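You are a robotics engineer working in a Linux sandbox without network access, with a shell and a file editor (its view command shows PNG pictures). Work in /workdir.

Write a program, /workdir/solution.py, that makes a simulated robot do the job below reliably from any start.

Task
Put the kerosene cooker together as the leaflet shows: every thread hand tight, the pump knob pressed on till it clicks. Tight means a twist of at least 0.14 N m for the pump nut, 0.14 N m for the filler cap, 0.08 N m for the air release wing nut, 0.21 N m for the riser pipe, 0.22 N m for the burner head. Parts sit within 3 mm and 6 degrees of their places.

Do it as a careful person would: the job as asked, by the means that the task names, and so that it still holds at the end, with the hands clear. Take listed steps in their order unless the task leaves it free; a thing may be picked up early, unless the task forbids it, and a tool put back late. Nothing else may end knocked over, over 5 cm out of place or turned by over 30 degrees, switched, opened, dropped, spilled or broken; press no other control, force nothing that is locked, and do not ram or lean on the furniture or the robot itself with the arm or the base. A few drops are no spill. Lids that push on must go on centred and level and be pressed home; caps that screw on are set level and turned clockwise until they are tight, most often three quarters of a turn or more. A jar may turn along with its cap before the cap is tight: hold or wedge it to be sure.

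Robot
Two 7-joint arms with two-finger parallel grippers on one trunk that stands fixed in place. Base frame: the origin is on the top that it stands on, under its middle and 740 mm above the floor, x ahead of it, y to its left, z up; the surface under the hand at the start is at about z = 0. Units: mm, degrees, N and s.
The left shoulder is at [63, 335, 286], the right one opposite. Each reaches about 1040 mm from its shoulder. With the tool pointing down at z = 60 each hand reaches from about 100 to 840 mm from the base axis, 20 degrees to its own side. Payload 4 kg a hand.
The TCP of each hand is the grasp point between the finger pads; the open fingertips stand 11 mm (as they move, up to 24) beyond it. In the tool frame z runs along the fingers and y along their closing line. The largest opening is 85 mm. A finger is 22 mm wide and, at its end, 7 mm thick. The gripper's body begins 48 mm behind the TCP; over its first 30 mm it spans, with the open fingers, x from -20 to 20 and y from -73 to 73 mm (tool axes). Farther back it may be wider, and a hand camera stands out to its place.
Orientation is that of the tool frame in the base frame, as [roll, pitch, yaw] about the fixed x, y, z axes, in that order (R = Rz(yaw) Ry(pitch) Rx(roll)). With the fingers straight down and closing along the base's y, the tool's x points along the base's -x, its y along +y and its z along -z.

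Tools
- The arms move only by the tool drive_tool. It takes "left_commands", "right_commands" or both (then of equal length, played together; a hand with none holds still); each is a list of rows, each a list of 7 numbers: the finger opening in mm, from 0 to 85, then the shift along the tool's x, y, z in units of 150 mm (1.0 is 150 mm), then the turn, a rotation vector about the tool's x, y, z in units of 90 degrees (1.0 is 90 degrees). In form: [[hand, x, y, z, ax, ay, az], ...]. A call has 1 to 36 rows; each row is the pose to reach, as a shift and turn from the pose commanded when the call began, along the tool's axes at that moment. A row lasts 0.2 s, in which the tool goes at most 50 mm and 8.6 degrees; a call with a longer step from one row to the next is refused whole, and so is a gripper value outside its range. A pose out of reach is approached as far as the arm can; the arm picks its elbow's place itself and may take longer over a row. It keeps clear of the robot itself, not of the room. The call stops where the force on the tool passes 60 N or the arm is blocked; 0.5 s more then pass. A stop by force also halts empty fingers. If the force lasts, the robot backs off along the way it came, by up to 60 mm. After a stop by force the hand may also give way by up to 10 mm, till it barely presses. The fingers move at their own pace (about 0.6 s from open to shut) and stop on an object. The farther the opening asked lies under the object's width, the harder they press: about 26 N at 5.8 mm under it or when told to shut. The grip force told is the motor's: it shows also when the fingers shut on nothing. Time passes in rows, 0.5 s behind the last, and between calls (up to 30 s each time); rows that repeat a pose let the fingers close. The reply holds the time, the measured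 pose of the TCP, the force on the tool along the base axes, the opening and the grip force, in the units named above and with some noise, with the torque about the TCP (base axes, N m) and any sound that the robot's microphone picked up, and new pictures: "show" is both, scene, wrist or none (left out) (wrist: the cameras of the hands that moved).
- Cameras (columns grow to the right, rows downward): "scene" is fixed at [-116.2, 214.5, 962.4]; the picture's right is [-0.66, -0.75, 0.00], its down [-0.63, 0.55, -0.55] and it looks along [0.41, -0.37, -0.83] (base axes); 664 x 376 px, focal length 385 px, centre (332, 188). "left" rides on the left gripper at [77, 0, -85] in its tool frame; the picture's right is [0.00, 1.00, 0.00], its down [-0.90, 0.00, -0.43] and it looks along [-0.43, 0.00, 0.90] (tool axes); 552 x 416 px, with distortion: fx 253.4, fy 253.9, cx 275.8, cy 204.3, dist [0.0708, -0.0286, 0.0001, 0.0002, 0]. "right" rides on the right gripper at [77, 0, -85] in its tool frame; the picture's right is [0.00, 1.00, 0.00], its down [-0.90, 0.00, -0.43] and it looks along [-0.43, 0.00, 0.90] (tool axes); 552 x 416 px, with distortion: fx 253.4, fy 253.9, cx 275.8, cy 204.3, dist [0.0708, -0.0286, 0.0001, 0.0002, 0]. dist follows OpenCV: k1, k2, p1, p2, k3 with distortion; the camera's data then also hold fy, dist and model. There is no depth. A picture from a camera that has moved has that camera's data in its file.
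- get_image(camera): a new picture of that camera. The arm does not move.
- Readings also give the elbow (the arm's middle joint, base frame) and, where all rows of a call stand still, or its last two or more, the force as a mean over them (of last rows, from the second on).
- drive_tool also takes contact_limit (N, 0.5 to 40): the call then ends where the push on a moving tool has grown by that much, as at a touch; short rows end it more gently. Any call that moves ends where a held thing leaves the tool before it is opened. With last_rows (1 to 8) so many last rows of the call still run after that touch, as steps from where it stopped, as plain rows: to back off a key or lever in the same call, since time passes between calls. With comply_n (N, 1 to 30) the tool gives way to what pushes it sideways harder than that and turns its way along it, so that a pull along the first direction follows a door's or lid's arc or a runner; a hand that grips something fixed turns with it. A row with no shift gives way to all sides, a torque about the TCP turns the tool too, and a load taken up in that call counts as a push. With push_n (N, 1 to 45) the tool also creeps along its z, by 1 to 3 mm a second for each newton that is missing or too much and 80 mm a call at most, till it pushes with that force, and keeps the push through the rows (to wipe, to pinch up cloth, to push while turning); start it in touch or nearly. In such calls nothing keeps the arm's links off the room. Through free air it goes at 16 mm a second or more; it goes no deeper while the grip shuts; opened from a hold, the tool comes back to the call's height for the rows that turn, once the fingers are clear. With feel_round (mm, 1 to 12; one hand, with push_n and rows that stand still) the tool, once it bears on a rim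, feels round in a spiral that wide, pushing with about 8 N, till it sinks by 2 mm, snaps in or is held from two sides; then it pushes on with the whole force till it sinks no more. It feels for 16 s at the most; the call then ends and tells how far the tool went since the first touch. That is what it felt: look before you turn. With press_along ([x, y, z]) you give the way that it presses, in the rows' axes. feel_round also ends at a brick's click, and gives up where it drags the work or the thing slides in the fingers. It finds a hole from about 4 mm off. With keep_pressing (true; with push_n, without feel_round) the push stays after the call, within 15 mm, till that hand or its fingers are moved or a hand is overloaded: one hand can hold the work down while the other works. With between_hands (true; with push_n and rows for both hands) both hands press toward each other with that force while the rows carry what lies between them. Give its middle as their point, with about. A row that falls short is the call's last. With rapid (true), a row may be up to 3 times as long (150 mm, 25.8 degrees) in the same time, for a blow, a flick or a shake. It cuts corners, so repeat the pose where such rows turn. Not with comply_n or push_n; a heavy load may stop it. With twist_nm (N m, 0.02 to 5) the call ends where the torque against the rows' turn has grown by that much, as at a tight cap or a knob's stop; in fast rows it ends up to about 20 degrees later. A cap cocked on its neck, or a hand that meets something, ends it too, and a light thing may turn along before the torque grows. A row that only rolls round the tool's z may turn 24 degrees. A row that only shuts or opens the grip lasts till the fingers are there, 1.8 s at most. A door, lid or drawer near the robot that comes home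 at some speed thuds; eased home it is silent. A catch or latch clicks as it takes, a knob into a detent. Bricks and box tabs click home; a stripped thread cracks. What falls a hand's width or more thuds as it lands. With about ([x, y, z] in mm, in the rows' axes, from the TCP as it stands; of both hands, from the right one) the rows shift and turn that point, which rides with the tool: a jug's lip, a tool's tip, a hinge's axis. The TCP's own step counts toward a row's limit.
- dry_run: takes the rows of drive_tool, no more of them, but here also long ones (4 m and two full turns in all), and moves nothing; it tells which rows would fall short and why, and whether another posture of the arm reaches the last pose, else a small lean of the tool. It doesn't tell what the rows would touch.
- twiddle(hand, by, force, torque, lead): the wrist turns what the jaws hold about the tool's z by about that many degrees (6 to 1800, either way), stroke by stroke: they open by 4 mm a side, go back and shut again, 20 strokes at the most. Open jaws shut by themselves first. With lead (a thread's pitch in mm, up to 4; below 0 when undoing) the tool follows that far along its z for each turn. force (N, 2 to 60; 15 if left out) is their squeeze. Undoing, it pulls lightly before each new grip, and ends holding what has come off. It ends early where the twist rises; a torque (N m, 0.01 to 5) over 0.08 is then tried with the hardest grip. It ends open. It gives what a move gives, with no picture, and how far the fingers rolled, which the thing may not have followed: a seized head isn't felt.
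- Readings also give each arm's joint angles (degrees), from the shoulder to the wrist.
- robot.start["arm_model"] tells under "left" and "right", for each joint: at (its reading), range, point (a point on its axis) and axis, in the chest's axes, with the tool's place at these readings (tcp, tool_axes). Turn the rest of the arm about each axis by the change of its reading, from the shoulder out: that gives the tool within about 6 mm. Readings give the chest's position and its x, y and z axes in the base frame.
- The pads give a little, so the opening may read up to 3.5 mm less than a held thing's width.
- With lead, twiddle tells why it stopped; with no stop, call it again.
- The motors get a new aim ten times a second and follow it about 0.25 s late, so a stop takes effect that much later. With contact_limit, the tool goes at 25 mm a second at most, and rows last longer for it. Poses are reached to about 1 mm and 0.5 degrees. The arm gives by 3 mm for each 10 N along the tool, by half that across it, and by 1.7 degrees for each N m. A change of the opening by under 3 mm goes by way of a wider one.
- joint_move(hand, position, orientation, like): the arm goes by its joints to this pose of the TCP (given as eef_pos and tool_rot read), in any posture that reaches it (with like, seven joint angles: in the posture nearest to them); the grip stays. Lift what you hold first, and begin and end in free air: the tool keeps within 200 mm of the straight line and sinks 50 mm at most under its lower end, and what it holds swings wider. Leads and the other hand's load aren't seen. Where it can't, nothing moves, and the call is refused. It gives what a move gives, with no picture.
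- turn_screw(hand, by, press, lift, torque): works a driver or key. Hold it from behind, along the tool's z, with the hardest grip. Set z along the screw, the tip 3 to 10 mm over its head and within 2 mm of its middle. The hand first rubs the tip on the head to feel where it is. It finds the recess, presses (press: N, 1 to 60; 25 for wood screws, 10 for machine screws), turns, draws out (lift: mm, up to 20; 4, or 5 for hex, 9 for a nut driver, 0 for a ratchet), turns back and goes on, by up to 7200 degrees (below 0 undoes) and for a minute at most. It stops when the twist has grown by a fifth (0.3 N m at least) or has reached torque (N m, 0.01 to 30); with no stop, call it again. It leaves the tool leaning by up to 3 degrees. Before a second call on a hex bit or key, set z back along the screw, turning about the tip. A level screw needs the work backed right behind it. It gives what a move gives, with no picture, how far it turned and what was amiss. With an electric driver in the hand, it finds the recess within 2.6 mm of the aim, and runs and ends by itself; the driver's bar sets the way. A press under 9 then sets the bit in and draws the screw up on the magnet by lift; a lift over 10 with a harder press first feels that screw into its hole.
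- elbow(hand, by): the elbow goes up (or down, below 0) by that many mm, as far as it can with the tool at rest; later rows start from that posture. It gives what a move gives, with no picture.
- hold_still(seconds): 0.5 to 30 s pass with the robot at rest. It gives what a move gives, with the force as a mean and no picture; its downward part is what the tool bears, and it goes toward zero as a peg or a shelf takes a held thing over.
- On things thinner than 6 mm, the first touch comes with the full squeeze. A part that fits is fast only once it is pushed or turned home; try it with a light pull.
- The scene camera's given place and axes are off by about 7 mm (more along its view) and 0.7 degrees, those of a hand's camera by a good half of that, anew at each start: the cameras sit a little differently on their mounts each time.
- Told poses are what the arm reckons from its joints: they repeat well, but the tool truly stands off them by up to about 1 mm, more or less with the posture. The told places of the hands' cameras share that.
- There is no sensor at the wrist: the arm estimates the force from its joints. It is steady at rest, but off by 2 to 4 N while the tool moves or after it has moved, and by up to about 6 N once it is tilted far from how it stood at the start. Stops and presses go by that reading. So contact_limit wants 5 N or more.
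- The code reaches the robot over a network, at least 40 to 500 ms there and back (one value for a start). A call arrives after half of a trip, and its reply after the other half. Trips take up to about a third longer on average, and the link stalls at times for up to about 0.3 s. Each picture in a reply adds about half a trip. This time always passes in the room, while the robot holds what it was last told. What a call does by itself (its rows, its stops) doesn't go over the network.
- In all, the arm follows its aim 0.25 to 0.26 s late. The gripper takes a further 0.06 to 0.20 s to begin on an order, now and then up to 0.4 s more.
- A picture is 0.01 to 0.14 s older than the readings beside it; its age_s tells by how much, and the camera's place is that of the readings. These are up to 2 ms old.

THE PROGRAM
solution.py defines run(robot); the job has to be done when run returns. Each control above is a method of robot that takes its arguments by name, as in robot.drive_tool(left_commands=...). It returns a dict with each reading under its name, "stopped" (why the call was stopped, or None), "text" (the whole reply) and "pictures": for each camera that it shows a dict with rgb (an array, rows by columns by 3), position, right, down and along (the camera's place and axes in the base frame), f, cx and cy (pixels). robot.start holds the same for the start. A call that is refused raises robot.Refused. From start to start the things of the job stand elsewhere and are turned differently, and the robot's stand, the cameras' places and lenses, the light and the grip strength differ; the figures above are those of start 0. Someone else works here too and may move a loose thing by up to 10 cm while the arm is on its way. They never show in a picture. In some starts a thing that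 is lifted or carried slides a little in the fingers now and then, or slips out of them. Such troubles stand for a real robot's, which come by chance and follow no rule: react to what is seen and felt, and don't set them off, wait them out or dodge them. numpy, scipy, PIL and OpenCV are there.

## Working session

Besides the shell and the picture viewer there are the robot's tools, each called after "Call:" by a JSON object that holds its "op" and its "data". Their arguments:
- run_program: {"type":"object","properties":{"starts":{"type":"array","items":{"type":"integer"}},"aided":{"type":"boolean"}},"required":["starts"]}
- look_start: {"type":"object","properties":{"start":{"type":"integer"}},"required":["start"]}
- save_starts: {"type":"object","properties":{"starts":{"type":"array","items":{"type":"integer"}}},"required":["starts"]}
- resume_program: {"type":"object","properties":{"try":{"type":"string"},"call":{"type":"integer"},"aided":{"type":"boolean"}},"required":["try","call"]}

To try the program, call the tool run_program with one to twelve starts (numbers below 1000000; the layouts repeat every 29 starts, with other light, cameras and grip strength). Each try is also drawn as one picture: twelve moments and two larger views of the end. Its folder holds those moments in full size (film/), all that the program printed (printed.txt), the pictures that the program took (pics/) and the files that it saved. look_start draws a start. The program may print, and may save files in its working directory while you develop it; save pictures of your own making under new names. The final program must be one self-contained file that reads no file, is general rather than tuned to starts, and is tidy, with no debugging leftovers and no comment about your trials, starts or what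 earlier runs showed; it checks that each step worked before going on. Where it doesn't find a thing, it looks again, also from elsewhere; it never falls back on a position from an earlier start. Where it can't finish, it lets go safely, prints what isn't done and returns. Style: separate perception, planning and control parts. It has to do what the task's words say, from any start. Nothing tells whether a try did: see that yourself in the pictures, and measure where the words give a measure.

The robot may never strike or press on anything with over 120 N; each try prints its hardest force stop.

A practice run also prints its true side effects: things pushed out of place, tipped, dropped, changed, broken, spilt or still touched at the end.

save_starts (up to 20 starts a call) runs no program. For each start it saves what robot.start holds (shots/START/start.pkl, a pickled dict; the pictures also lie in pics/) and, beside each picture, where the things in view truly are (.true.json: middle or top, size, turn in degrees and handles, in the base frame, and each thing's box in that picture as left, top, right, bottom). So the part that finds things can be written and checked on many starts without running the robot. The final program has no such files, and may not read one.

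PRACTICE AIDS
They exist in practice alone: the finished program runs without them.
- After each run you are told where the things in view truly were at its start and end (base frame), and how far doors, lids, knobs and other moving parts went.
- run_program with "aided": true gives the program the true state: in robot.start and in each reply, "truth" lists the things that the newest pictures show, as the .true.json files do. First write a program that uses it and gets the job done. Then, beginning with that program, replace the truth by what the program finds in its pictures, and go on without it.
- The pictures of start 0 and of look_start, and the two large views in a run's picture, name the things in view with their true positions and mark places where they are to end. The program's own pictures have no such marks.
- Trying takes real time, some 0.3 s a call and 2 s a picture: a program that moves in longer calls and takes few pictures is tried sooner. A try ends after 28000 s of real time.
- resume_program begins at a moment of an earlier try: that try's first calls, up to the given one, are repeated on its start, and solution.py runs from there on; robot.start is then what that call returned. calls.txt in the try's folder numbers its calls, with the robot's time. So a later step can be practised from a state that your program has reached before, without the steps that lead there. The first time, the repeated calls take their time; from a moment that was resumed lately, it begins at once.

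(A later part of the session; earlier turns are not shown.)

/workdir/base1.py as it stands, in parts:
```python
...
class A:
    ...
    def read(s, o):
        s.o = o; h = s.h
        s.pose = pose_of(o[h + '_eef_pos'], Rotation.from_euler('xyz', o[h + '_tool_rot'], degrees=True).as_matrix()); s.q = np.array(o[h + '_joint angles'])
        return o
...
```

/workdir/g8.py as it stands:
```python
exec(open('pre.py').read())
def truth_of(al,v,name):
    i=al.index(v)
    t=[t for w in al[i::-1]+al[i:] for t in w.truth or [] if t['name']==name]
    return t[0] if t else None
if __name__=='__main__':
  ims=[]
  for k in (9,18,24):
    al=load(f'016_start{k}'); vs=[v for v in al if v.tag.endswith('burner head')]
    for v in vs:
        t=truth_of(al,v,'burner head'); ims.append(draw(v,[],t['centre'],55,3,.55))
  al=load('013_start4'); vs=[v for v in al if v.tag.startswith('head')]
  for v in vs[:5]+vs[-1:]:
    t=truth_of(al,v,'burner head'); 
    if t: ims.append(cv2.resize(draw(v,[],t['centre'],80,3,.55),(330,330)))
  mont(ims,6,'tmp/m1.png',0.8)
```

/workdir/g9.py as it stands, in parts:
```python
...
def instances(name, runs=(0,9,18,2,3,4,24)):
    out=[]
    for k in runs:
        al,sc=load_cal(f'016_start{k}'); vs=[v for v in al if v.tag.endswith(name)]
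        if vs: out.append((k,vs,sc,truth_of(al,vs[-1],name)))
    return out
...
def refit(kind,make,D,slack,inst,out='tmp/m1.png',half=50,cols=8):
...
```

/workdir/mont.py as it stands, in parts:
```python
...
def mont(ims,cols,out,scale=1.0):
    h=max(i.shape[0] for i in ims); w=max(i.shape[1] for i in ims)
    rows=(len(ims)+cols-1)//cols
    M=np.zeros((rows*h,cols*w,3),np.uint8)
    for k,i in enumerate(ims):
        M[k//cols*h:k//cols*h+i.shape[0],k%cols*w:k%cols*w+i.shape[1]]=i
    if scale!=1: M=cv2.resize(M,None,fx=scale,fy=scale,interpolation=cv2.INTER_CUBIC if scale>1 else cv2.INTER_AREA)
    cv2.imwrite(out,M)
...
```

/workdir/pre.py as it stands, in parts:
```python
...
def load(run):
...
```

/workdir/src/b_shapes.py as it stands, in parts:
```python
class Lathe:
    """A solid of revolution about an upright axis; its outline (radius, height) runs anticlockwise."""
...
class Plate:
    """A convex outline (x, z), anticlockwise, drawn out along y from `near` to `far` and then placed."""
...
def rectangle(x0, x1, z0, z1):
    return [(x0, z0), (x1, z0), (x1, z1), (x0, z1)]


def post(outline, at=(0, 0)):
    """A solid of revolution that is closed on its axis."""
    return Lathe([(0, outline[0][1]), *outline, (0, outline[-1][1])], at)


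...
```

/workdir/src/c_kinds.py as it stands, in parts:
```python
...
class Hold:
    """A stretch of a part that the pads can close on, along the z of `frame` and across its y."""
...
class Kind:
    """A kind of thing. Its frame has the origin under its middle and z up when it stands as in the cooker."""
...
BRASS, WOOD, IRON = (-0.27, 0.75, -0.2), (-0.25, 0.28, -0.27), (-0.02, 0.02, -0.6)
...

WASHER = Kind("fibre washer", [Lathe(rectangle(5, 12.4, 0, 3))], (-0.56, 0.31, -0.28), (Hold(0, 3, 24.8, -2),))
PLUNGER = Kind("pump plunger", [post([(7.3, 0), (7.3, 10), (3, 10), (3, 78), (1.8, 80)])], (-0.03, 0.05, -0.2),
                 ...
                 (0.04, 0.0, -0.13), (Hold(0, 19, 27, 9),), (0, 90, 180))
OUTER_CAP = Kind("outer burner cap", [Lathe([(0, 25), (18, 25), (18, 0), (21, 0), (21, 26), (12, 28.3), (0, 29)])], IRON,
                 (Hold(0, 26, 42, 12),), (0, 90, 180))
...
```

View /workdir/tmp/m1.png

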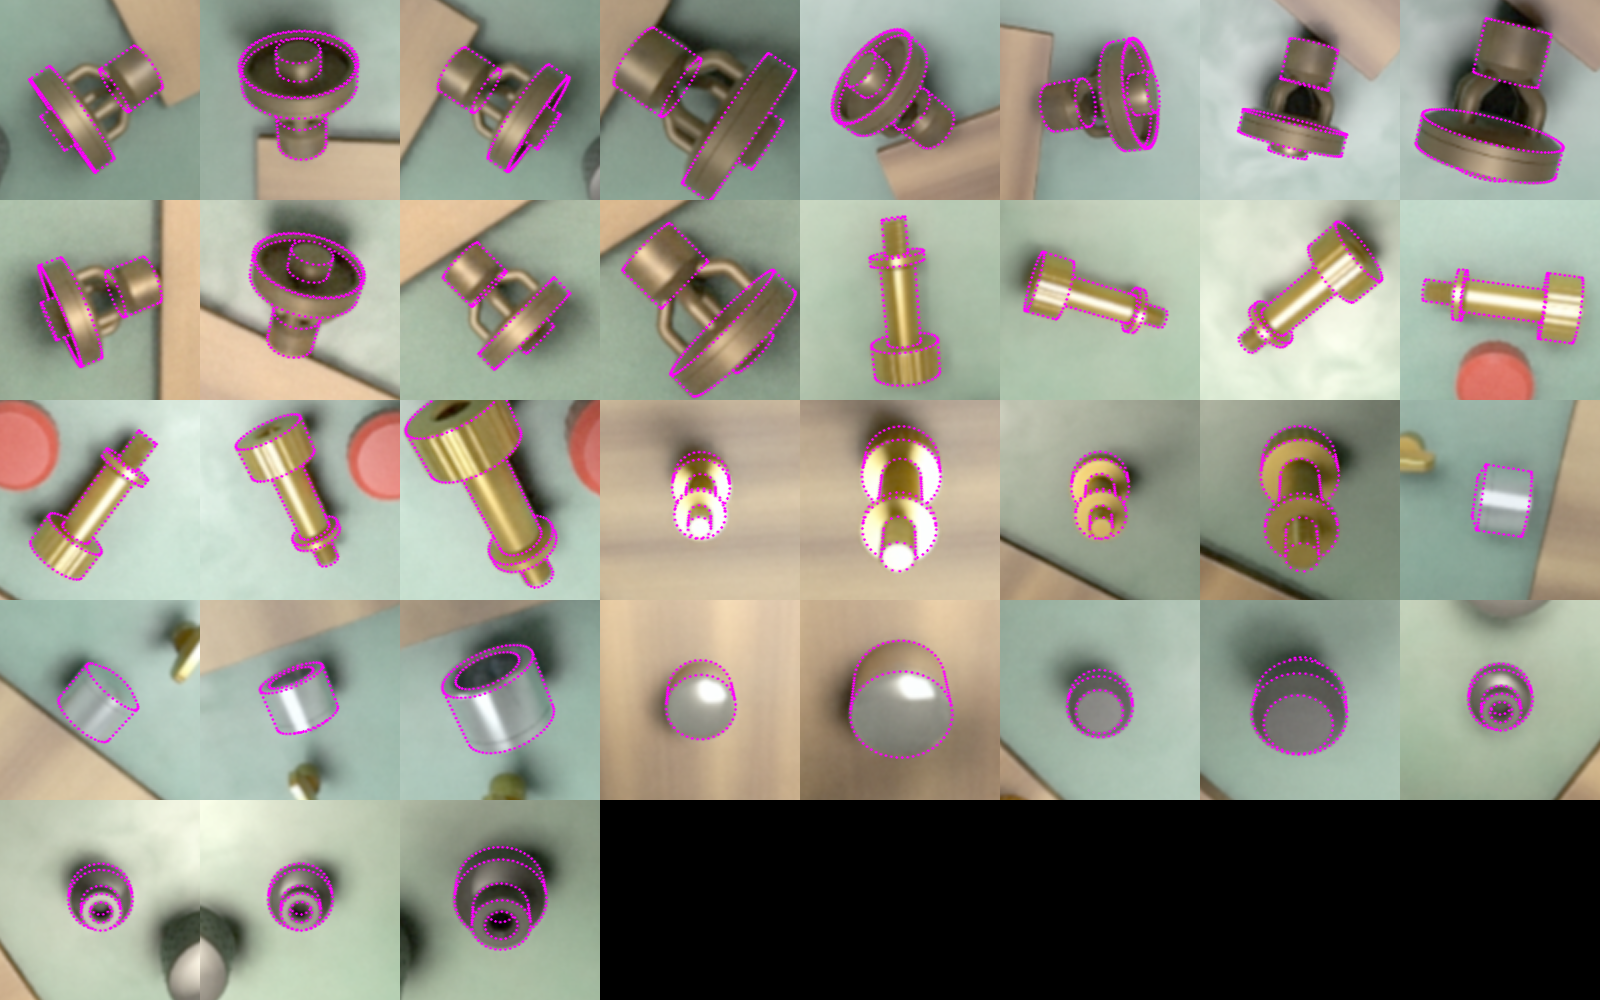

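```bash
cd /workdir; cat > g10.py <<'EOF'
exec(open('g9.py').read().split("if __name__=='__main__':\n  ims=refit")[0])
def old(run,key,name):
    al=load(run); vs=[v for v in al if v.tag==key][-2:]
    return [(run,vs,[],truth_of(al,vs[-1],name))]
ims=refit(HEAD,lambda d:[post([(11.3,0),(11.3,16),(7,19)]),post([(25,36),(25,d['z2']),(d['r2'],d['z2']),(d['r2'],d['z3']),(d['r3'],d['z3']),(d['r3'],52)])],
     dict(z2=46,r2=22,z3=40,r3=9.5),dict(z2=1,r2=.5,z3=1,r3=1),old('013_start4','head','burner head'))
ims+=refit(DISH,lambda d:[Lathe([(d['ri'], 0), (26, 0), (26, 13), (d['r1'], 13), (d['r1'], d['z']), (d['ri'], d['z'])])],dict(ri=5,r1=24,z=2),dict(ri=1,r1=.5,z=1),instances('priming dish'))[2:8]
ims+=refit(OUTER_CAP,lambda d:[Lathe([(0, 25), (18, 25), (18, 0), (21, 0), (21, d['z']), (d['r'], 29), (0, 29)])],dict(z=26,r=12),dict(z=1,r=3),old('013_start4','outer','outer burner cap'))
ims+=refit(PUMP_NUT,lambda d:[Lathe([(d['ri'], 10), (11, 10), (11, 0), (d['r'], 0), (d['r'], 15), (d['ri'], 15)])],dict(ri=3.3,r=16),dict(ri=1,r=1),instances('pump nut'))
ims+=refit(FILLER_CAP,lambda d:[Lathe([(0, 10), (12, 10), (12, 0), (d['r'], 0), (d['r'], d['z']), (d['r1'], 17), (0, 17)])],dict(r=17.5,z=14.5,r1=14),dict(r=1,z=1,r1=2),instances('filler cap')+old('009_start14','filler','filler cap'))
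ims+=refit(WING_NUT,lambda d:[post([(d['r'], 0), (d['r'], d['z'])]), Plate(rectangle(-d['w'], d['w'], d['z1'], 28), -d['t'], d['t'])],dict(r=6.5,z=12,w=13,z1=12,t=2),dict(r=1,z=2,w=1,z1=2,t=1),instances('air release wing nut')+old('009_start14','wing','air release wing nut'))
ims+=refit(WASHER,lambda d:[Lathe(rectangle(d['ri'], d['r'], 0, 3))],dict(ri=5,r=12.4),dict(ri=1,r=1),instances('fibre washer')+old('009_start14','washer','fibre washer')+old('013_start4','washer','fibre washer'))
mont(ims,8,'tmp/m1.png')
EOF
python g10.py
```

```text
support 0.74 {'z2': 48.31, 'r2': 21.56, 'z3': 41.77, 'r3': 9.49}
013_start4 tilt 0.0 0 [-1.4   3.62  0.01]
support 0.53 {'ri': 5.41, 'r1': 24.83, 'z': 1.9}
0 tilt 22.1 21 [ 0.72 -0.06 -0.77]
9 tilt 0.0 0 [ 0.29  0.25 -0.01]
18 tilt 0.0 0 [1.35 0.77 0.  ]
support 0.62 {'z': 26.23, 'r': 12.0}
013_start4 tilt 0.0 0 [-1.16 -2.75  0.  ]
support 0.75 {'ri': 2.94, 'r': 15.83}
0 tilt 0.0 0 [-0.16  0.25 -0.  ]
3 tilt 0.0 0 [ 0.72 -0.15  0.  ]
support 0.65 {'r': 17.32, 'z': 13.86, 'r1': 14.12}
2 tilt 0.0 0 [ 0.59  0.43 -0.  ]
009_start14 tilt 0.0 0 [1.23 0.45 0.  ]
support 0.65 {'r': 6.51, 'z': 13.15, 'w': 12.42, 'z1': 13.14, 't': 1.95}
24 tilt 0.0 0 [ 0.37  0.64 -0.  ]
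009_start14 tilt 0.0 0 [-1.84  0.24  0.  ]
support 0.64 {'ri': 5.6, 'r': 11.98}
9 tilt 0.0 0 [-0.09 -0.62 -0.  ]
2 tilt 0.0 0 [ 0.81 -0.36  0.  ]
009_start14 tilt 0.0 0 [ 1.22 -2.54 -0.  ]
013_start4 tilt 0.0 0 [-1.34 -4.32 -0.  ]
```

View /workdir/tmp/m1.png

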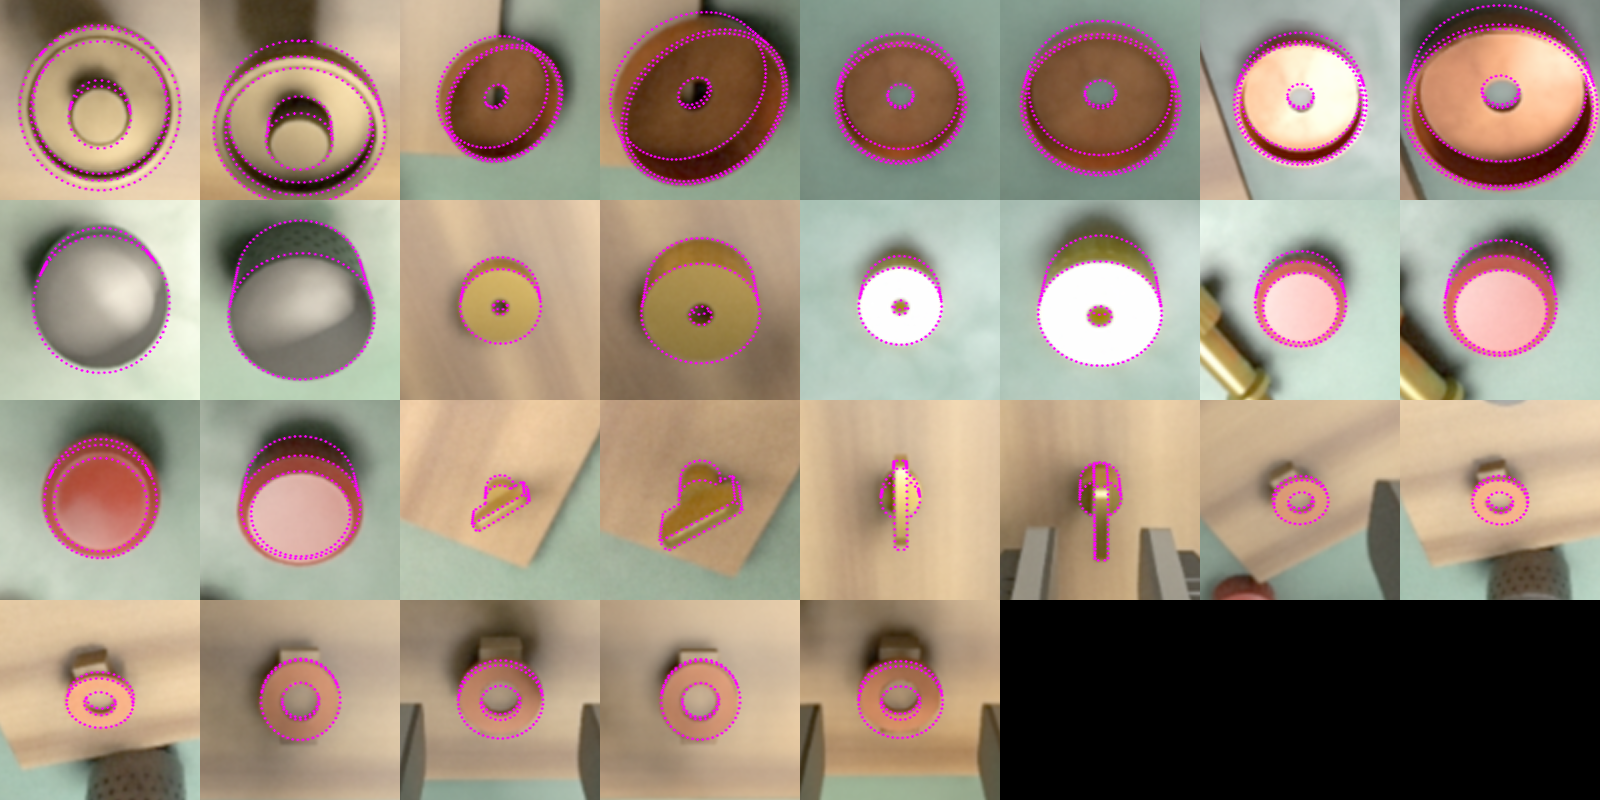

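```bash
cd /workdir; python - <<'EOF'
import re
s=open('src/c_kinds.py').read()
i=s.index('WASHER = Kind'); j=s.index('OUTER_CAP = Kind')
s=s[:i]+'''WASHER = Kind("fibre washer", [Lathe(rectangle(5.5, 12.1, 0, 3))], (-0.56, 0.31, -0.28), (Hold(0, 3, 24.2, -2),))
PLUNGER = Kind("pump plunger", [post([(7.3, 0), (7.3, 10), (3, 10), (3, 78), (1.8, 80)])], (-0.03, 0.05, -0.2),
               (Hold(60, 78, 6, 58),), (93,))
WING_NUT = Kind("air release wing nut", [post([(6.5, 0), (6.5, 13)]), Plate(rectangle(-12.6, 12.6, 13, 28), -2, 2)], BRASS,
                (Hold(13, 28, 25.2, 13, (90, 0), False), Hold(14, 28, 4, 14, is_round=False)), (0, 100), 180)
FILLER_CAP = Kind("filler cap", [Lathe([(0, 10), (12, 10), (12, 0), (17.3, 0), (17.3, 14), (14.1, 17), (0, 17)])],
                  (-1.0, 0.1, -0.7), (Hold(0, 14, 34.6, 4),), (0, 90, 180))
PUMP_NUT = Kind("pump nut", [Lathe([(3.1, 10), (11, 10), (11, 0), (15.9, 0), (15.9, 15), (3.1, 15)])], BRASS,
                (Hold(0, 15, 31.8, 3),), (0, 90, 180))
KNOB = Kind("pump knob", [post([(4, 8), (4, 0), (7.6, 0), (7.6, 8.7), (13, 12.3), (13, 20.3), (9.1, 25)])], (-0.02, 0.02, -0.76),
            (Hold(12.3, 20.3, 26, 9),), (0, 68, 90, 180))
RISER = Kind("riser pipe", [post([(13.6, 0), (13.6, 14), (6.7, 14), (6.7, 46.8), (10.4, 46.8), (10.4, 50), (4.4, 50), (4.4, 63)])],
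             BRASS, (Hold(0, 14, 27.2, 3),), (0, 94))
DISH = Kind("priming dish", [Lathe([(5.4, 0), (26, 0), (26, 13), (24.6, 13), (24.6, 2), (5.4, 2)])], (-0.54, 0.39, -0.4),
            (Hold(0, 13, 52, 2),), (0, 180))
HEAD = Kind("burner head", [post([(11.3, 0), (11.3, 16), (7, 19)]),
                            post([(25, 36), (25, 46), (22.5, 46), (22.5, 40), (9.3, 40), (9.3, 52)])],
            (-0.2, 0.32, -0.4), (Hold(36, 46, 50, 32),), (0, 71, 162), filling=(post([(10, 18), (17, 25), (17, 36)]),))
INNER_CAP = Kind("inner burner cap", [Lathe([(0, 18), (9.7, 18), (9.7, 0), (13.5, 0), (13.5, 18.4), (8, 20.3), (0, 21)])],
                 (0.04, 0.0, -0.13), (Hold(0, 18.4, 27, 9),), (0, 90, 180))
'''+s[j:]
open('src/c_kinds.py','w').write(s)
EOF
ls runs; grep -v '^TRUTH\|^tank\|^in hand' runs/009_start14/log.txt | cut -c1-230 | sed -n '/nut/,$p' | grep -i -A8 'knob' | head -40
```

```text
003_start17
004_start17
005_start17
006_start20
007_start12
007_start14
007_start4
007_start9
008_start20
009_start14
010_start14
011_start14
012_start14
013_start4
014_start0
014_start18
014_start21
014_start9
015_start0
015_start18
015_start21
015_start9
016_start0
016_start18
016_start2
016_start21
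016_start24
016_start3
016_start4
016_start9
dict_keys(['cooker tank', 'pump plunger', 'fibre washer', 'priming dish', 'inner burner cap', 'outer burner cap', 'cooker leg', 'pan support', 'pump nut', 'pump knob', 'filler cap', 'air release wing nut', 'riser pipe'])
above 76.9 l [ 218.6 -287.5   58.9] hd -0 err [-0.4 -0.5 -0.1] [-0.1  0.  -0.1] w 40.8 0.1 F [-0.5  0.2  0. ] [ 0.06 -0.08 -0.11] [ 75  58  -1  59   1  63 -76]  {"left joints allow a turn about the tool's z of": [280.0, -120.0]}
locate washer Fit(values=array([-0.18, -0.43,  0.08,  0.  ]), support=0.6676730940588677, count=207, spread=array([0.14, 0.1 , 0.26, 0.01]))
near 78.3 l [ 219.3 -286.9   49.8] hd -0 err [ 0.48  0.53 12.  ] [-0.1 -0.1 -0.1] w 40.8 0.0 F [ 1.  -0.1  0.4] [0.11 0.1  0.01] [ 75  58  -1  59   1  62 -76]  {"left joints allow a turn about the tool's z of": [280.0, -120.0]}
at 79.5 l [ 219.  -287.5   37.4] hd -0 err [ 0.18 -0.07 -0.4 ] [-0.1 -0.1 -0.1] w 40.8 0.1 F [-0.3 -0.1  1.2] [ 0.1  -0.02 -0.09] [ 75  60  -1  60   1  61 -76]  {"left joints allow a turn about the tool's z of": [280.0, -120.0]}
at 80.5 l [ 218.9 -287.6   38.5] hd -0 err [ 0.08 -0.17  0.7 ] [ 0.3  0.2 -0.1] w 40.8 0.1 F [-0.1 -0.5  1. ] [ 0.14  0.03 -0.06] [ 75  60  -1  59   1  62 -76]  {"left joints allow a turn about the tool's z of": [280.0, -120.0]}
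shut 81.6 l [ 218.9 -287.7   38.5] hd -0 err [ 0.08 -0.27  0.7 ] [ 0.3  0.2 -0.1] w 24.8 24.6 F [ 0.  -0.4  1.2] [ 0.14  0.05 -0.08] [ 75  60  -1  59   1  62 -76]  {"left joints allow a turn about the tool's z of": [280.0, -120.0]
lift 83.1 l [ 218.4 -287.4   98.7] hd -0  w 24.8 25.2 F [-0.9 -1.6  0.3] [ 0.38 -0.15 -0.15] [ 75  56  -1  56   1  69 -76]  {"left joints allow a turn about the tool's z of": [280.0, -120.0]}
hover 93.1 l [390.  -61.4 122.4] hd -50 err [-0.25 -0.06 -0.11] [ 0.06 -0.08 -0.16] w 24.8 25.2 F [ 0.4 -0.4  1.4] [ 0.12 -0.04 -0.07] [48 38 -2 88  2 54 -1]  {"left joints allow a turn about the tool's z of": [220.0, -220.0]}
--
locate knob Fit(values=array([0.96, 0.86, 0.08, 0.  ]), support=0.5553308790058489, count=221, spread=array([0.14, 0.11, 0.27, 0.01]))
near 422.6 r [ 414.3 -581.    47.1] hd -36 err [ 0.34  0.14 12.38] [-0.19  0.26 -0.37] w 41.6 0.0 F [-0.9 -0.8  0.1] [ 0.09 -0.23  0.06] [-35  38   0 108   0  34  -1]  {"right joints allow a turn about the tool's z of": [230.0, -2
at 423.9 r [ 413.5 -580.8   34.5] hd -35 err [-0.46  0.34 -0.22] [ 0.1  -0.2   0.13] w 41.6 0.0 F [-0.1 -0.1  0.2] [0.01 0.   0.18] [-36  39   0 109   0  32   0]  {"right joints allow a turn about the tool's z of": [230.0, -230.0]
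at 424.8 r [ 414.4 -581.4   34.4] hd -35 err [ 0.44 -0.26 -0.32] [ 0.05 -0.28  0.13] w 41.6 0.1 F [-1.5  0.1  0.8] [-0.12 -0.18  0.07] [-36  40   0 109   0  32   0]  {"right joints allow a turn about the tool's z of": [230.0, -230
shut 426.1 r [ 414.  -581.1   35.1] hd -35 err [0.04 0.04 0.38] [ 0.05 -0.28  0.13] w 25.9 24.5 F [-0.9  0.  -1. ] [ 0.06 -0.12  0.02] [-36  39   0 109   0  32   0]  {"right joints allow a turn about the tool's z of": [230.0, -230
lift 427.6 r [ 414.  -581.2   94.7] hd -35  w 25.9 25.1 F [-0.5 -1.6 -1. ] [ 0.03 -0.07 -0.13] [-36  32   0 106   0  41   0]  {"right joints allow a turn about the tool's z of": [230.0, -230.0]}
hover 436.9 r [411.2 -10.6 188. ] hd 42 err [ 0.22  0.14 -0.12] [-0.07 -0.07 -0.23] w 25.9 24.8 F [ 0.3 -1.  -0.3] [ 0.06 -0.05  0.01] [42 29 -1 91  0 60  0]  {"right joints allow a turn about the tool's z of": [230.0, -230.0]}
hover 437.8 r [411.1 -10.7 187.6] hd 42 err [ 0.12  0.04 -0.52] [-0.07 -0.07 -0.23] w 25.9 24.7 F [-0.6 -1.9  0. ] [ 0.24 -0.13  0.03] [42 29 -1 91  0 60  0]  {"right joints allow a turn about the tool's z of": [230.0, -230.0]}
hover 438.7 r [411.2 -10.9 188.5] hd 42 err [ 0.22 -0.16  0.38] [0.3  0.41 0.27] w 25.9 24.7 F [-0.2 -0.9  0. ] [ 0.11 -0.04  0.04] [41 29 -1 91  0 60  0]  {"right joints allow a turn about the tool's z of": [230.0, -230.0]}
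```

```bash
cd /workdir; cut -c1-420 runs/013_start4/log.txt | grep -v '^TRUTH' | sed -n 8,62p; cut -c1-420 runs/011_start14/log.txt | head -14
```

```text
tank [-0.23 -0.06 -0.05 -0.04]
in hand [-0.21  0.   21.98] [-0.51 -1.06  0.33  0.02 -0.07  0.  ] 0.4
lowered 98.4 l [404.9  19.2 109.7] hd -42  w 24.3 37.2 F [0.4 1.3 2.9] [-0.2   0.03  0.07] [41 34 -1 99  1 47 -1] stopped in row 8 (left hand): the force on the tool changed  
   part z 87.71511175594743
locate riser [-0.96 -0.39 -0.09  0.  ] 0.75
shut 116.9 r [ 414.8 -139.6   27.3] hd 28 err [-0.24 -0.21 -0.13] [ 0.   -0.   -0.12] w 27.5 36.6 F [0.7 0.2 1.2] [0.02 0.18 0.02] [ 28  38   0 115   0  27   0]  
in hand [ 0.31  0.   27.39] [ 0.03 -0.06  0.61  0.71 -0.45  0.  ] 0.49
tank [ 0.41  0.53 -0.25  0.11]
in hand [ 0.31  0.   27.39] [-1.02 -0.99  0.36 -0.04  0.3   0.  ] 0.47
lowered 132.3 r [403.4  18.9 120.9] hd 135  w 26.7 36.7 F [0.  0.  1.3] [ 0.15 -0.11 -0.16] [44 36 -2 93  2 51 88] stopped in row 5 (right hand): the force on the tool changed 
   part z 93.50745255113787
riser stroke 0 30 [403.3  18.9 120.8] 26.7 [0.5 0.1 1.5] 0.0  stopped in row 6 (right hand): the torque grew by 
[(-148.0, 93.0, 0), (166.0, 0.0, 0)]
riser -0.06  | 100:0.02,0.01  -154.0/166.0 | -0.03  | 94:0.03,0.01  -160.0/166.0 | 0.0  | 88:0.0,-0.02  -166.0/166.0 | -0.02  | 82:0.14,0.11  -172.0/166.0 | 0.03  | 76:-0.05,-0.03  -178.0/166.0 | 0.15  | 70:0.06,0.06  177.0/166.0
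crept 151.8 r [403.2  18.9 120.6] hd 70  w 26.7 37.0 F [0.1 0.  1.4] [0.1  0.13 0.06] [ 54  36  13  94 -10  52  33]  
locate dish [-1.23 -0.47 -0.05 -0.  ] 0.67
shut 166.8 r [ 309.2 -155.9   28.2] hd 35 err [2.43 0.57 6.05] [-0.43 -0.79 -0.16] w 51.3 36.6 F [ 1.9 -1.3 16.3] [-0.39  0.   -0.02] [ 36  32   1 134   0  14  -1]  
in hand [-2.51  0.   28.22] [ 0.2  -0.   -1.43 -0.12 -0.94  0.  ] 0.66
tank [ 0.23  1.04 -0.   -0.05]
in hand [-2.51  0.   28.22] [ 0.25 -0.14 -1.45 -0.35 -0.78  0.  ] 0.66
lowered 179.9 r [405.   20.2 171.3] hd 45  w 50.5 34.0 F [ 0.8 -1.1  1.7] [0.28 0.18 0.02] [44 32 -2 89  1 59 -1] stopped in row 10 (right hand): the force on the tool change 
   part z 143.0888500914047
locate head [-0.99  1.54 -0.02  0.  ] 0.25
shut 194.1 r [ 352.5 -308.2   60.7] hd 4 err [-0.51  0.26  0.13] [-0.11  0.09  0.09] w 49.1 36.9 F [-0.9  0.4  0.8] [0.27 0.03 0.1 ] [  4  26   0 134   0  21   0]  
in hand [ 0.58  0.   52.72] [-0.42  0.03 -0.77 -0.47 -0.2  -0.  ] 0.39
tank [-0.41 -0.54 -0.18 -0.01]
in hand [ 0.58  0.   52.72] [-0.08 -0.15 -0.16 -0.31  0.07  0.  ] 0.29
lowered 208.5 r [404.7  18.5 208.7] hd 135  w 49.1 36.6 F [ 0.3 -0.7  1.4] [-0.05  0.01  0.19] [44 30 -2 86  2 65 89] stopped in row 3 (right hand): the force on the tool changed 
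   part z 155.9814953899658
head stroke 0 180 [404.3  18.5 207.5] 49.1 [ 0.5  0.2 -0.5] -0.04  
head stroke 1 353 [403.1  19.5 207.5] 48.9 [-1.   0.   0.5] -0.02  stopped in row 23 (right hand): the torque grew by
[(166.0, 0.0, 0)]
head -0.04  | -44:0.11,0.11  166.0/166.0 | 0.28  | -50:0.02,0.01  166.0/166.0 | -0.02  | -56:-0.15,-0.17  166.0/166.0 | -0.06  | -62:-0.07,-0.05  166.0/166.0 | -0.02  | -68:-0.08,-0.06  166.0/166.0 | -0.04  | -74:-0.09,-0.1  166.0/166.0
crept 245.2 r [403.4  19.7 207.3] hd -74  w 48.9 36.5 F [ 0.6 -0.6  1.5] [ 0.05  0.13 -0.1 ] [  21   36  -42   85   25   69 -140]  
MOVED
locate inner [-1.14  0.07 -0.12  0.  ] 0.76
shut 272.4 r [ 367.6 -388.1   40.3] hd -11 err [-0.26 -0.17 -0.14] [0.12 0.08 0.09] w 26.7 37.2 F [ 1.7 -1.4  1.4] [0.26 0.17 0.05] [-12  31  -1 131   1  18  -1]  
in hand [ 0.27  0.   32.42] [-0.55  0.16 -0.6   0.33  0.41 -0.  ] 0.78
tank [0.46 0.84 0.18 0.09]
in hand [ 0.27  0.   32.42] [-0.18 -0.33 -0.77 -0.18 -0.02  0.  ] 0.57
lowered 285.4 r [403.1  18.4 221.8] hd 45  w 26.7 36.6 F [0.2 0.6 2.2] [0.06 0.13 0.16] [44 28 -2 85  1 66 -1] stopped in row 8 (right hand): the force on the tool changed 
   part z 189.37833993032143
locate outer [-0.48  0.64 -0.06  0.  ] 0.56
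shut 301.9 r [ 342.1 -537.1   34. ] hd -36 err [-0.42  0.26  0.14] [ 0.02 -0.14 -0.01] w 41.6 37.2 F [-0.5  0.   1.4] [0.04 0.   0.06] [-36  34   0 125   0  22   1]  
in hand [ 0.43  0.   34.06] [ 1.16 -0.22 -1.08  0.48  1.46 -0.  ] 0.85
tank [ 0.16  0.02  0.26 -0.02]
in hand [ 0.43  0.   34.06] [ 1.14 -0.23 -1.07  0.39  1.42  0.  ] 0.81
lowered 316.5 r [403.4  19.  229.1] hd 45  w 41.3 36.0 F [-0.3  0.3  0.8] [ 0.15  0.04 -0.04] [44 28 -2 84  1 68 -1] stopped in row 10 (right hand): the force on the tool change 
   part z 195.04366301617875
locate leg [ 0.11 -0.31 -0.02  0.  ] 0.62
shut 336.3 l [195.1 325.4 185.4] hd -89 err [-0.01 -0.29  0.23] [-0.1  0.1 -0. ] w 11.9 36.6 F [2.5 1.7 0.2] [-0.29  0.14  0.12] [  4 -15   2 144   1  51  87]  
in hand [ -0.61   0.   179.42] [-0.36  0.2   0.06  0.11  0.01  0.  ] 0.67
tank [-0.26 -1.96  0.   -0.02]
in hand [ -0.61   0.   179.42] [-0.7  -0.27 -0.18 -0.14 -0.04  0.  ] 0.71
lowered 355.3 l [454.3 -63.9 209.2] hd -45  w 11.9 36.8 F [0.4 0.1 1.8] [-0.1  -0.08  0.24] [44 38 -1 70  1 72  0] stopped in row 28 (left hand): the force on the tool changed 
[440.2 -83.9 329.6] [515.  -73.  414.8] -0.07
[440.2 -83.9 329.7] [515.  -73.  414.9] -0.07
[440.2 -83.9 329.7] [515.  -73.  414.9] -0.07
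[440.2 -83.9 329.7] [515.  -73.  414.9] -0.09
[440.2 -83.9 329.7] [515.  -73.  414.9] -0.04
wing stroke 0 180 [441.3 -83.5 129.1] 4.1 [ 3.9  1.6 -1.6] -0.01  
wing stroke 1 360 [440.9 -83.3 128.8] 4.1 [-1.1 -0.7  0. ] -0.1  
wing stroke 2 540 [441.5 -83.7 128.1] 4.1 [ 1.4  1.3 -0.5] -0.03  
wing stroke 3 720 [441.1 -83.6 127.5] 4.1 [ 0.6  1.2 -0.1] 0.0  
wing stroke 4 900 [441.1 -83.8 126.5] 4.1 [-0.5 -1.4  0.5] -0.1  
wing stroke 5 1081 [441.  -83.6 126.3] 4.1 [ 1.7 -0.5  0.9] 0.03  
wing stroke 6 1261 [441.4 -83.7 126.4] 4.1 [ 1.8 -1.  -0.4] -0.06  
wing stroke 7 1441 [440.9 -83.6 125.1] 4.1 [-0.6 -1.6 -0.3] 0.0  
wing stroke 8 1621 [441.6 -83.7 124.9] 4.1 [ 3.3 -1.  -1. ] -0.04  
```

```bash
cd /workdir; grep -n 'snap' -B3 -A3 runs/009_start14/log.txt | cut -c1-330 | head -12; grep -n -i 'push_n\|snap' e9.py | cut -c1-250; sed -n 15,22p runs/011_start14/log.txt | cut -c1-500; python - <<'EOF'
import json,glob,numpy as np,math
for k in range(29):
    T={}
    for f in glob.glob(f'shots/{k}/**/*.true.json',recursive=True):
        j=json.load(open(f)); j=j if isinstance(j,list) else j.get('things',j)
        for t in j: T[(t['name'],tuple(t['centre']))]=t
    T=list(T.values())
    rods=[t for t in T if t['name'] in('cooker leg','pump plunger')]; rack=[t for t in T if t['name']=='rod holder']
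    tank=[t for t in T if t['name']=='cooker tank']
    s=''
    if rack:
        r=rack[0]; a=math.radians(r['yaw']); u=np.array([math.cos(a),math.sin(a)])
        s=f"rack {r['centre'][:2]} {r['yaw']} {r['size']} "+' '.join(f"{t['name'][0]}{(np.array(t['centre'][:2])-r['centre'][:2])@u:.0f}/{t['tilt']}" for t in sorted(rods,key=lambda t:np.array(t['centre'][:2])@u))
    else: s='norack '+' '.join(f"{t['name'][0]}{t['centre'][:2]}/{t['tilt']}" for t in sorted(rods,key=lambda t:t['centre'][1]))
    print(k,len(T),tank and (tank[0]['centre'][:2],tank[0]['yaw']),s)
EOF
```

```text
190-hover 436.9 r [411.2 -10.6 188. ] hd 42 err [ 0.22  0.14 -0.12] [-0.07 -0.07 -0.23] w 25.9 24.8 F [ 0.3 -1.  -0.3] [ 0.06 -0.05  0.01] [42 29 -1 91  0 60  0]  {"right joints allow a turn about the tool's z of": [230.0, -230.0]}
191-hover 437.8 r [411.1 -10.7 187.6] hd 42 err [ 0.12  0.04 -0.52] [-0.07 -0.07 -0.23] w 25.9 24.7 F [-0.6 -1.9  0. ] [ 0.24 -0.13  0.03] [42 29 -1 91  0 60  0]  {"right joints allow a turn about the tool's z of": [230.0, -230.0]}
192-hover 438.7 r [411.2 -10.9 188.5] hd 42 err [ 0.22 -0.16  0.38] [0.3  0.41 0.27] w 25.9 24.7 F [-0.2 -0.9  0. ] [ 0.11 -0.04  0.04] [41 29 -1 91  0 60  0]  {"right joints allow a turn about the tool's z of": [230.0, -230.0]}
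193:lowered 440.8 r [411.6 -10.5 184.3] hd 42  w 25.9 25.1 F [-1.  -0.8  0.1] [ 0.07 -0.18  0.07] [41 29 -1 91  0 60  0] stopped in row 5 (right hand): the force on the tool changed by as much as was asked; the commanded pose now lies on the row's line, as far along as the tool got {"right joints allow a turn about the tool's z 
194-   part z 149.28298213039628
195-lowered 442.8 r [412.1 -10.1 184.3] hd 42  w 25.9 24.8 F [ 0.2 -0.5  0.5] [ 0.11 -0.02 -0.07] [41 29 -1 92  0 59  0] stopped in row 5 (right hand): the force on the tool changed by as much as was asked; the commanded pose now lies on the row's line, as far along as the tool got {"right joints allow a turn about the tool's z 
196-   part z 149.2832188503419
wing stroke 9 1802 [441.3 -83.8 124.6] 4.1 [ 1.8 -1.4 -0.7] -0.05  
wing stroke 10 1982 [441.6 -83.7 123.7] 4.1 [ 4.1 -0.5  0.4] -0.01  
wing stroke 11 2139 [441.  -83.8 123.8] 4.3 [-0.7 -2.   1.4] 0.23  stopped in row 21 (right hand): the torque grew by
[(-148.0, 86.0, 0), (66.0, 0.0, 0)]
wing 0.4  | 26:0.34,0.32  -148.0/66.0 | 0.59  | 20:0.52,0.51  -148.0/66.0 | 0.61  | 14:0.53,0.52  -148.0/66.0 | 0.45  | 8:0.51,0.4  -149.0/65.0 | 0.59  | 2:0.58,0.56  -149.0/65.0 | 0.52  | -4:0.55,0.52  -149.0/65.0 | 0.44  | -10:0.44,0.39  -150.0/64.0
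crept 709.1 r [442.7 -85.4 123.9] hd -10  w 17.3 24.6 F [ 2.8 -3.7 -0.9] [-0.03 -0.25  0.39] [ -5  51 -67  99  52  67 -88]  
above 728.2 l [  61.7 -215.6  286.5] hd 30 err [ -2.3  -1.6 183.5] [ 0.14 -0.04  0.1 ] w 44.0 0.0 F [-0.5  0.  -0.4] [ 0.17 -0.23 -0.04] [  90   34    0   63    0   83 -120]  {'left hand out of reach, approached as far as the arm can': 'row 1 (row 1: the arm would meet the other arm; short by 35.0 mm and 0.0 degrees)'}
locate riser Fit(values=array([-0.31, -1.42,  0.01, -0.  ]), support=0.7098718521380227, count=164, spread=array([0.22, 0.21, 0.3 , 0.01]))
0 16 ([322.0, -141.0], -102.0) norack p[196.0, 39.0]/0 c[189.0, 90.0]/0 c[181.0, 142.0]/0 c[174.0, 193.0]/0 c[166.0, 245.0]/0
1 16 ([348.0, -130.0], 8.0) norack c[171.0, 28.0]/0 c[157.0, 78.0]/0 c[143.0, 128.0]/0 c[129.0, 178.0]/0
2 16 ([343.0, -280.0], -90.0) norack p[112.0, -67.0]/0 c[131.0, -19.0]/0 c[149.0, 30.0]/0 c[168.0, 78.0]/0 c[186.0, 127.0]/0
3 16 ([151.0, -162.0], -11.0) norack c[146.0, 49.0]/0 c[137.0, 101.0]/0 c[129.0, 152.0]/0 c[120.0, 203.0]/0
4 16 ([404.0, 20.0], 166.0) norack c[198.0, 170.0]/0 c[197.0, 222.0]/0 c[196.0, 274.0]/0 c[195.0, 326.0]/0
5 16 ([362.0, -261.0], 1.0) norack p[182.0, -149.0]/0 c[185.0, -97.0]/0 c[189.0, -45.0]/0 c[193.0, 7.0]/0 c[197.0, 59.0]/0
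6 16 ([278.0, -135.0], 158.0) norack p[167.0, 23.0]/0 c[170.0, 74.0]/0 c[173.0, 126.0]/0 c[177.0, 178.0]/0 c[180.0, 230.0]/0
7 16 ([380.0, -275.0], 85.0) norack c[101.0, -71.0]/0 c[104.0, -19.0]/0 c[107.0, 33.0]/0 c[110.0, 84.0]/0
8 16 ([273.0, -93.0], 128.0) norack c[179.0, 141.0]/0 c[182.0, 193.0]/0 c[185.0, 245.0]/0 c[187.0, 297.0]/0
9 16 ([414.0, -119.0], -87.0) norack p[137.0, 14.0]/0 c[128.0, 65.0]/0 c[118.0, 117.0]/0 c[109.0, 168.0]/0 c[100.0, 219.0]/0
10 16 ([327.0, -436.0], 176.0) norack c[100.0, -187.0]/0 c[108.0, -135.0]/0 c[117.0, -84.0]/0 c[125.0, -33.0]/0
11 16 ([369.0, -264.0], -75.0) norack c[115.0, -89.0]/0 c[111.0, -37.0]/0 c[107.0, 15.0]/0 c[104.0, 67.0]/0
12 16 ([354.0, -50.0], -109.0) norack p[199.0, 119.0]/0 c[207.0, 170.0]/0 c[216.0, 222.0]/0 c[224.0, 273.0]/0 c[232.0, 324.0]/0
13 16 ([243.0, -154.0], 48.0) norack p[202.0, 40.0]/0 c[193.0, 91.0]/0 c[183.0, 142.0]/0 c[174.0, 193.0]/0 c[165.0, 245.0]/0
14 16 ([390.0, -60.0], 66.0) norack p[202.0, 78.0]/0 c[196.0, 130.0]/0 c[190.0, 181.0]/0 c[184.0, 233.0]/0 c[178.0, 285.0]/0
15 16 ([399.0, -119.0], -105.0) norack p[154.0, -62.0]/0 c[155.0, -10.0]/0 c[155.0, 42.0]/0 c[156.0, 94.0]/0 c[157.0, 146.0]/0
16 16 ([318.0, -112.0], 4.0) norack c[142.0, 83.0]/0 c[151.0, 135.0]/0 c[159.0, 186.0]/0 c[167.0, 237.0]/0
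17 16 ([321.0, 0.0], -90.0) norack p[251.0, 184.0]/0 c[253.0, 236.0]/0 c[254.0, 288.0]/0 c[255.0, 340.0]/0 c[256.0, 392.0]/0
18 16 ([276.0, -455.0], -32.0) norack p[176.0, -259.0]/0 c[177.0, -207.0]/0 c[177.0, -155.0]/0 c[177.0, -103.0]/0 c[177.0, -51.0]/0
19 16 ([419.0, -35.0], 36.0) norack p[176.0, 47.0]/0 c[180.0, 99.0]/0 c[184.0, 151.0]/0 c[188.0, 202.0]/0 c[192.0, 254.0]/0
20 16 ([398.0, 37.0], 16.0) norack c[227.0, 250.0]/0 c[218.0, 301.0]/0 c[208.0, 353.0]/0 c[199.0, 404.0]/0
21 16 ([479.0, 94.0], 166.0) norack p[587.0, 243.0]/0 c[639.0, 248.0]/0 c[690.0, 254.0]/0 c[742.0, 259.0]/0 c[794.0, 264.0]/0
22 16 ([363.0, -228.0], -174.0) norack p[140.0, -158.0]/0 c[158.0, -109.0]/0 c[177.0, -61.0]/0 c[196.0, -12.0]/0 c[214.0, 36.0]/0
23 16 ([404.0, -16.0], -44.0) norack c[187.0, 155.0]/0 c[192.0, 207.0]/0 c[196.0, 259.0]/0 c[201.0, 311.0]/0
24 16 ([338.0, 153.0], 172.0) norack c[205.0, 376.0]/0 c[191.0, 426.0]/0 c[177.0, 476.0]/0 c[163.0, 526.0]/0
25 16 ([356.0, -442.0], 77.0) norack p[169.0, -303.0]/0 c[165.0, -251.0]/0 c[161.0, -199.0]/0 c[157.0, -147.0]/0 c[153.0, -95.0]/0
26 16 ([300.0, -151.0], 6.0) norack c[157.0, 92.0]/0 c[163.0, 144.0]/0 c[170.0, 195.0]/0 c[176.0, 247.0]/0
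27 16 ([375.0, -93.0], -96.0) norack p[161.0, -2.0]/0 c[167.0, 50.0]/0 c[173.0, 102.0]/0 c[179.0, 153.0]/0 c[185.0, 205.0]/0
28 16 ([388.0, -308.0], -127.0) norack p[215.0, -197.0]/0 c[193.0, -150.0]/0 c[171.0, -103.0]/0 c[149.0, -57.0]/0 c[126.0, -10.0]/0
```

```bash
cd /workdir; grep '^TRUTH' runs/009_start14/log.txt | cut -c1-260 | sed -n 1,3p; grep '^TRUTH' runs/013_start4/log.txt | cut -c1-400 | tail -3; grep -A12 'locate pan' runs/013_start4/log.txt | cut -c1-260; grep -h 'left_\|right_' -m3 runs/016_start0/calls.txt | cut -c1-200; python - <<'EOF'
import pickle
s=pickle.load(open('shots/0/start.pkl','rb')); print([k for k in s]); print(s['text'][-1500:])
EOF
grep -rhoE "heard[^,}]*" runs/*/log.txt runs/*/printed.txt | sort | uniq -c
```

```text
TRUTH [{'name': 'cooker tank', 'centre': [390.0, -60.0, 57.0], 'size': [170.0, 170.0, 113.0], 'yaw': 66.0, 'tilt': 0, 'foot_top_z': [0.0, 113.0]}, {'name': 'fibre washer', 'centre': [390.0, -61.0, 88.0], 'size': [25.0, 24.0, 3.0], 'yaw': -139.0, 'tilt': 0, 'fo
TRUTH [{'name': 'cooker tank', 'centre': [390.0, -60.0, 57.0], 'size': [170.0, 170.0, 113.0], 'yaw': 66.0, 'tilt': 0, 'foot_top_z': [0.0, 113.0]}, {'name': 'pump plunger', 'centre': [411.0, -11.0, 118.0], 'size': [15.0, 15.0, 80.0], 'yaw': -148.0, 'tilt': 0, '
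TRUTH [{'name': 'cooker tank', 'centre': [389.0, -61.0, 57.0], 'size': [170.0, 170.0, 113.0], 'yaw': 66.0, 'tilt': 0, 'foot_top_z': [0.0, 113.0]}, {'name': 'filler cap', 'centre': [368.0, -110.0, 96.0], 'size': [35.0, 35.0, 17.0], 'yaw': 138.0, 'tilt': 0, 'foo
TRUTH [([404.0, 19.0, 57.0], [0.0, 113.0], 166.0, 0), ([454.0, -64.0, 130.0], [30.0, 229.0], -45.0, 0), ([487.0, 69.0, 130.0], [30.0, 229.0], -27.0, 0), ([321.0, -30.0, 130.0], [30.0, 229.0], -48.0, 0), ([198.0, 170.0, 106.0], [6.0, 205.0], -89.0, 0)] seat [320.23 -30.33  20.05]
TRUTH [([404.0, 19.0, 57.0], [0.0, 113.0], 166.0, 0), ([454.0, -64.0, 130.0], [30.0, 229.0], -45.0, 0), ([487.0, 69.0, 130.0], [30.0, 229.0], -27.0, 0), ([321.0, -30.0, 130.0], [30.0, 229.0], -48.0, 0), ([354.0, 103.0, 130.0], [30.0, 229.0], -37.0, 0)] seat [353.36 102.51  20.25]
TRUTH [([404.0, 19.0, 57.0], [0.0, 113.0], 166.0, 0), ([403.0, 19.0, 227.0], [216.0, 238.0], -104.0, 0)] seat [403.45  19.36 205.54]
locate pan [ 0.4  -0.52  0.75  0.24] 0.63
shut 470.5 l [329.6 270.6  32.9] hd -3 err [0.14 0.43 0.03] [0.01 0.1  0.1 ] w 4.1 33.3 F [ 2.2 -0.4  2.1] [-0.07  0.17  0.06] [ 12  30   0 138   0  12 -10]  
in hand [55.94  0.3  32.05] [-0.45 -0.12  0.   -0.16 -0.33 -0.  ] 0.57
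weight 477.5 l [328.6 270.1 330.1] hd -3  w 4.1 34.2 F [ 0.   0.6 -4.2] [-0.15  0.04  0.04] [ 11  -4  -1 106   0  78  -9]  
tank [-0.28 -0.17  0.29  0.2 ]
in hand [55.94  0.3  32.05] [-0.25 -0.05  0.06 -0.19 -0.18 -0.  ] 0.55
lowered 487.2 l [349.   33.1 248.9] hd -14  w 4.1 33.4 F [ 2.1 -0.6 -2.6] [0.04 0.3  0.09] [ 46  18   0  96   0  66 -32] stopped in row 12 (left hand): the force on the tool changed 
   part z 216.94688995859505
TRUTH [([404.0, 19.0, 57.0], [0.0, 113.0], 166.0, 0), ([403.0, 19.0, 227.0], [216.0, 238.0], -104.0, 0)] seat [403.45  19.36 205.54]
['stopped', 'text', 'time_s', 'left_eef_pos', 'left_tool_rot', 'left_ft_force', 'left_wrist_torque', 'left_width', 'left_gripper_force', 'left_joint angles', 'left_elbow', 'right_eef_pos', 'right_tool_rot', 'right_ft_force', 'right_wrist_torque', 'right_width', 'right_gripper_force', 'right_joint angles', 'right_elbow', 'chest position', 'chest axes', 'pictures', 'arm_model']
time_s: 0.0
left_eef_pos: [543.1, -13.7, 291.0]
left_tool_rot: [180.0, 0.0, -179.9]
left_ft_force: [0.0, 0.0, 0.0]
left_wrist_torque: [0.0, 0.0, 0.0]
left_width: 85.0
left_gripper_force: 0.0
left_joint angles: [30.5, 42.2, -12.3, 48.2, 8.2, 90.3, 140.3]
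left_elbow: [305.8, 191.9, 598.0]
right_eef_pos: [440.0, -614.6, 287.1]
right_tool_rot: [180.0, 0.0, -180.0]
right_ft_force: [0.0, 0.0, 0.0]
right_wrist_torque: [0.0, 0.0, 0.0]
right_width: 85.0
right_gripper_force: 0.0
right_joint angles: [-25.6, 23.9, 17.5, 80.5, -7.2, 76.7, -136.7]
right_elbow: [213.0, -410.1, 670.1]
chest position: [0.1, -0.0, 285.9]
chest axes: [[1.0, 0.0, 0.0], [0.0, 1.0, 0.0], [0.0, 0.0, 1.0]]
      1 heard': 'snap'
```

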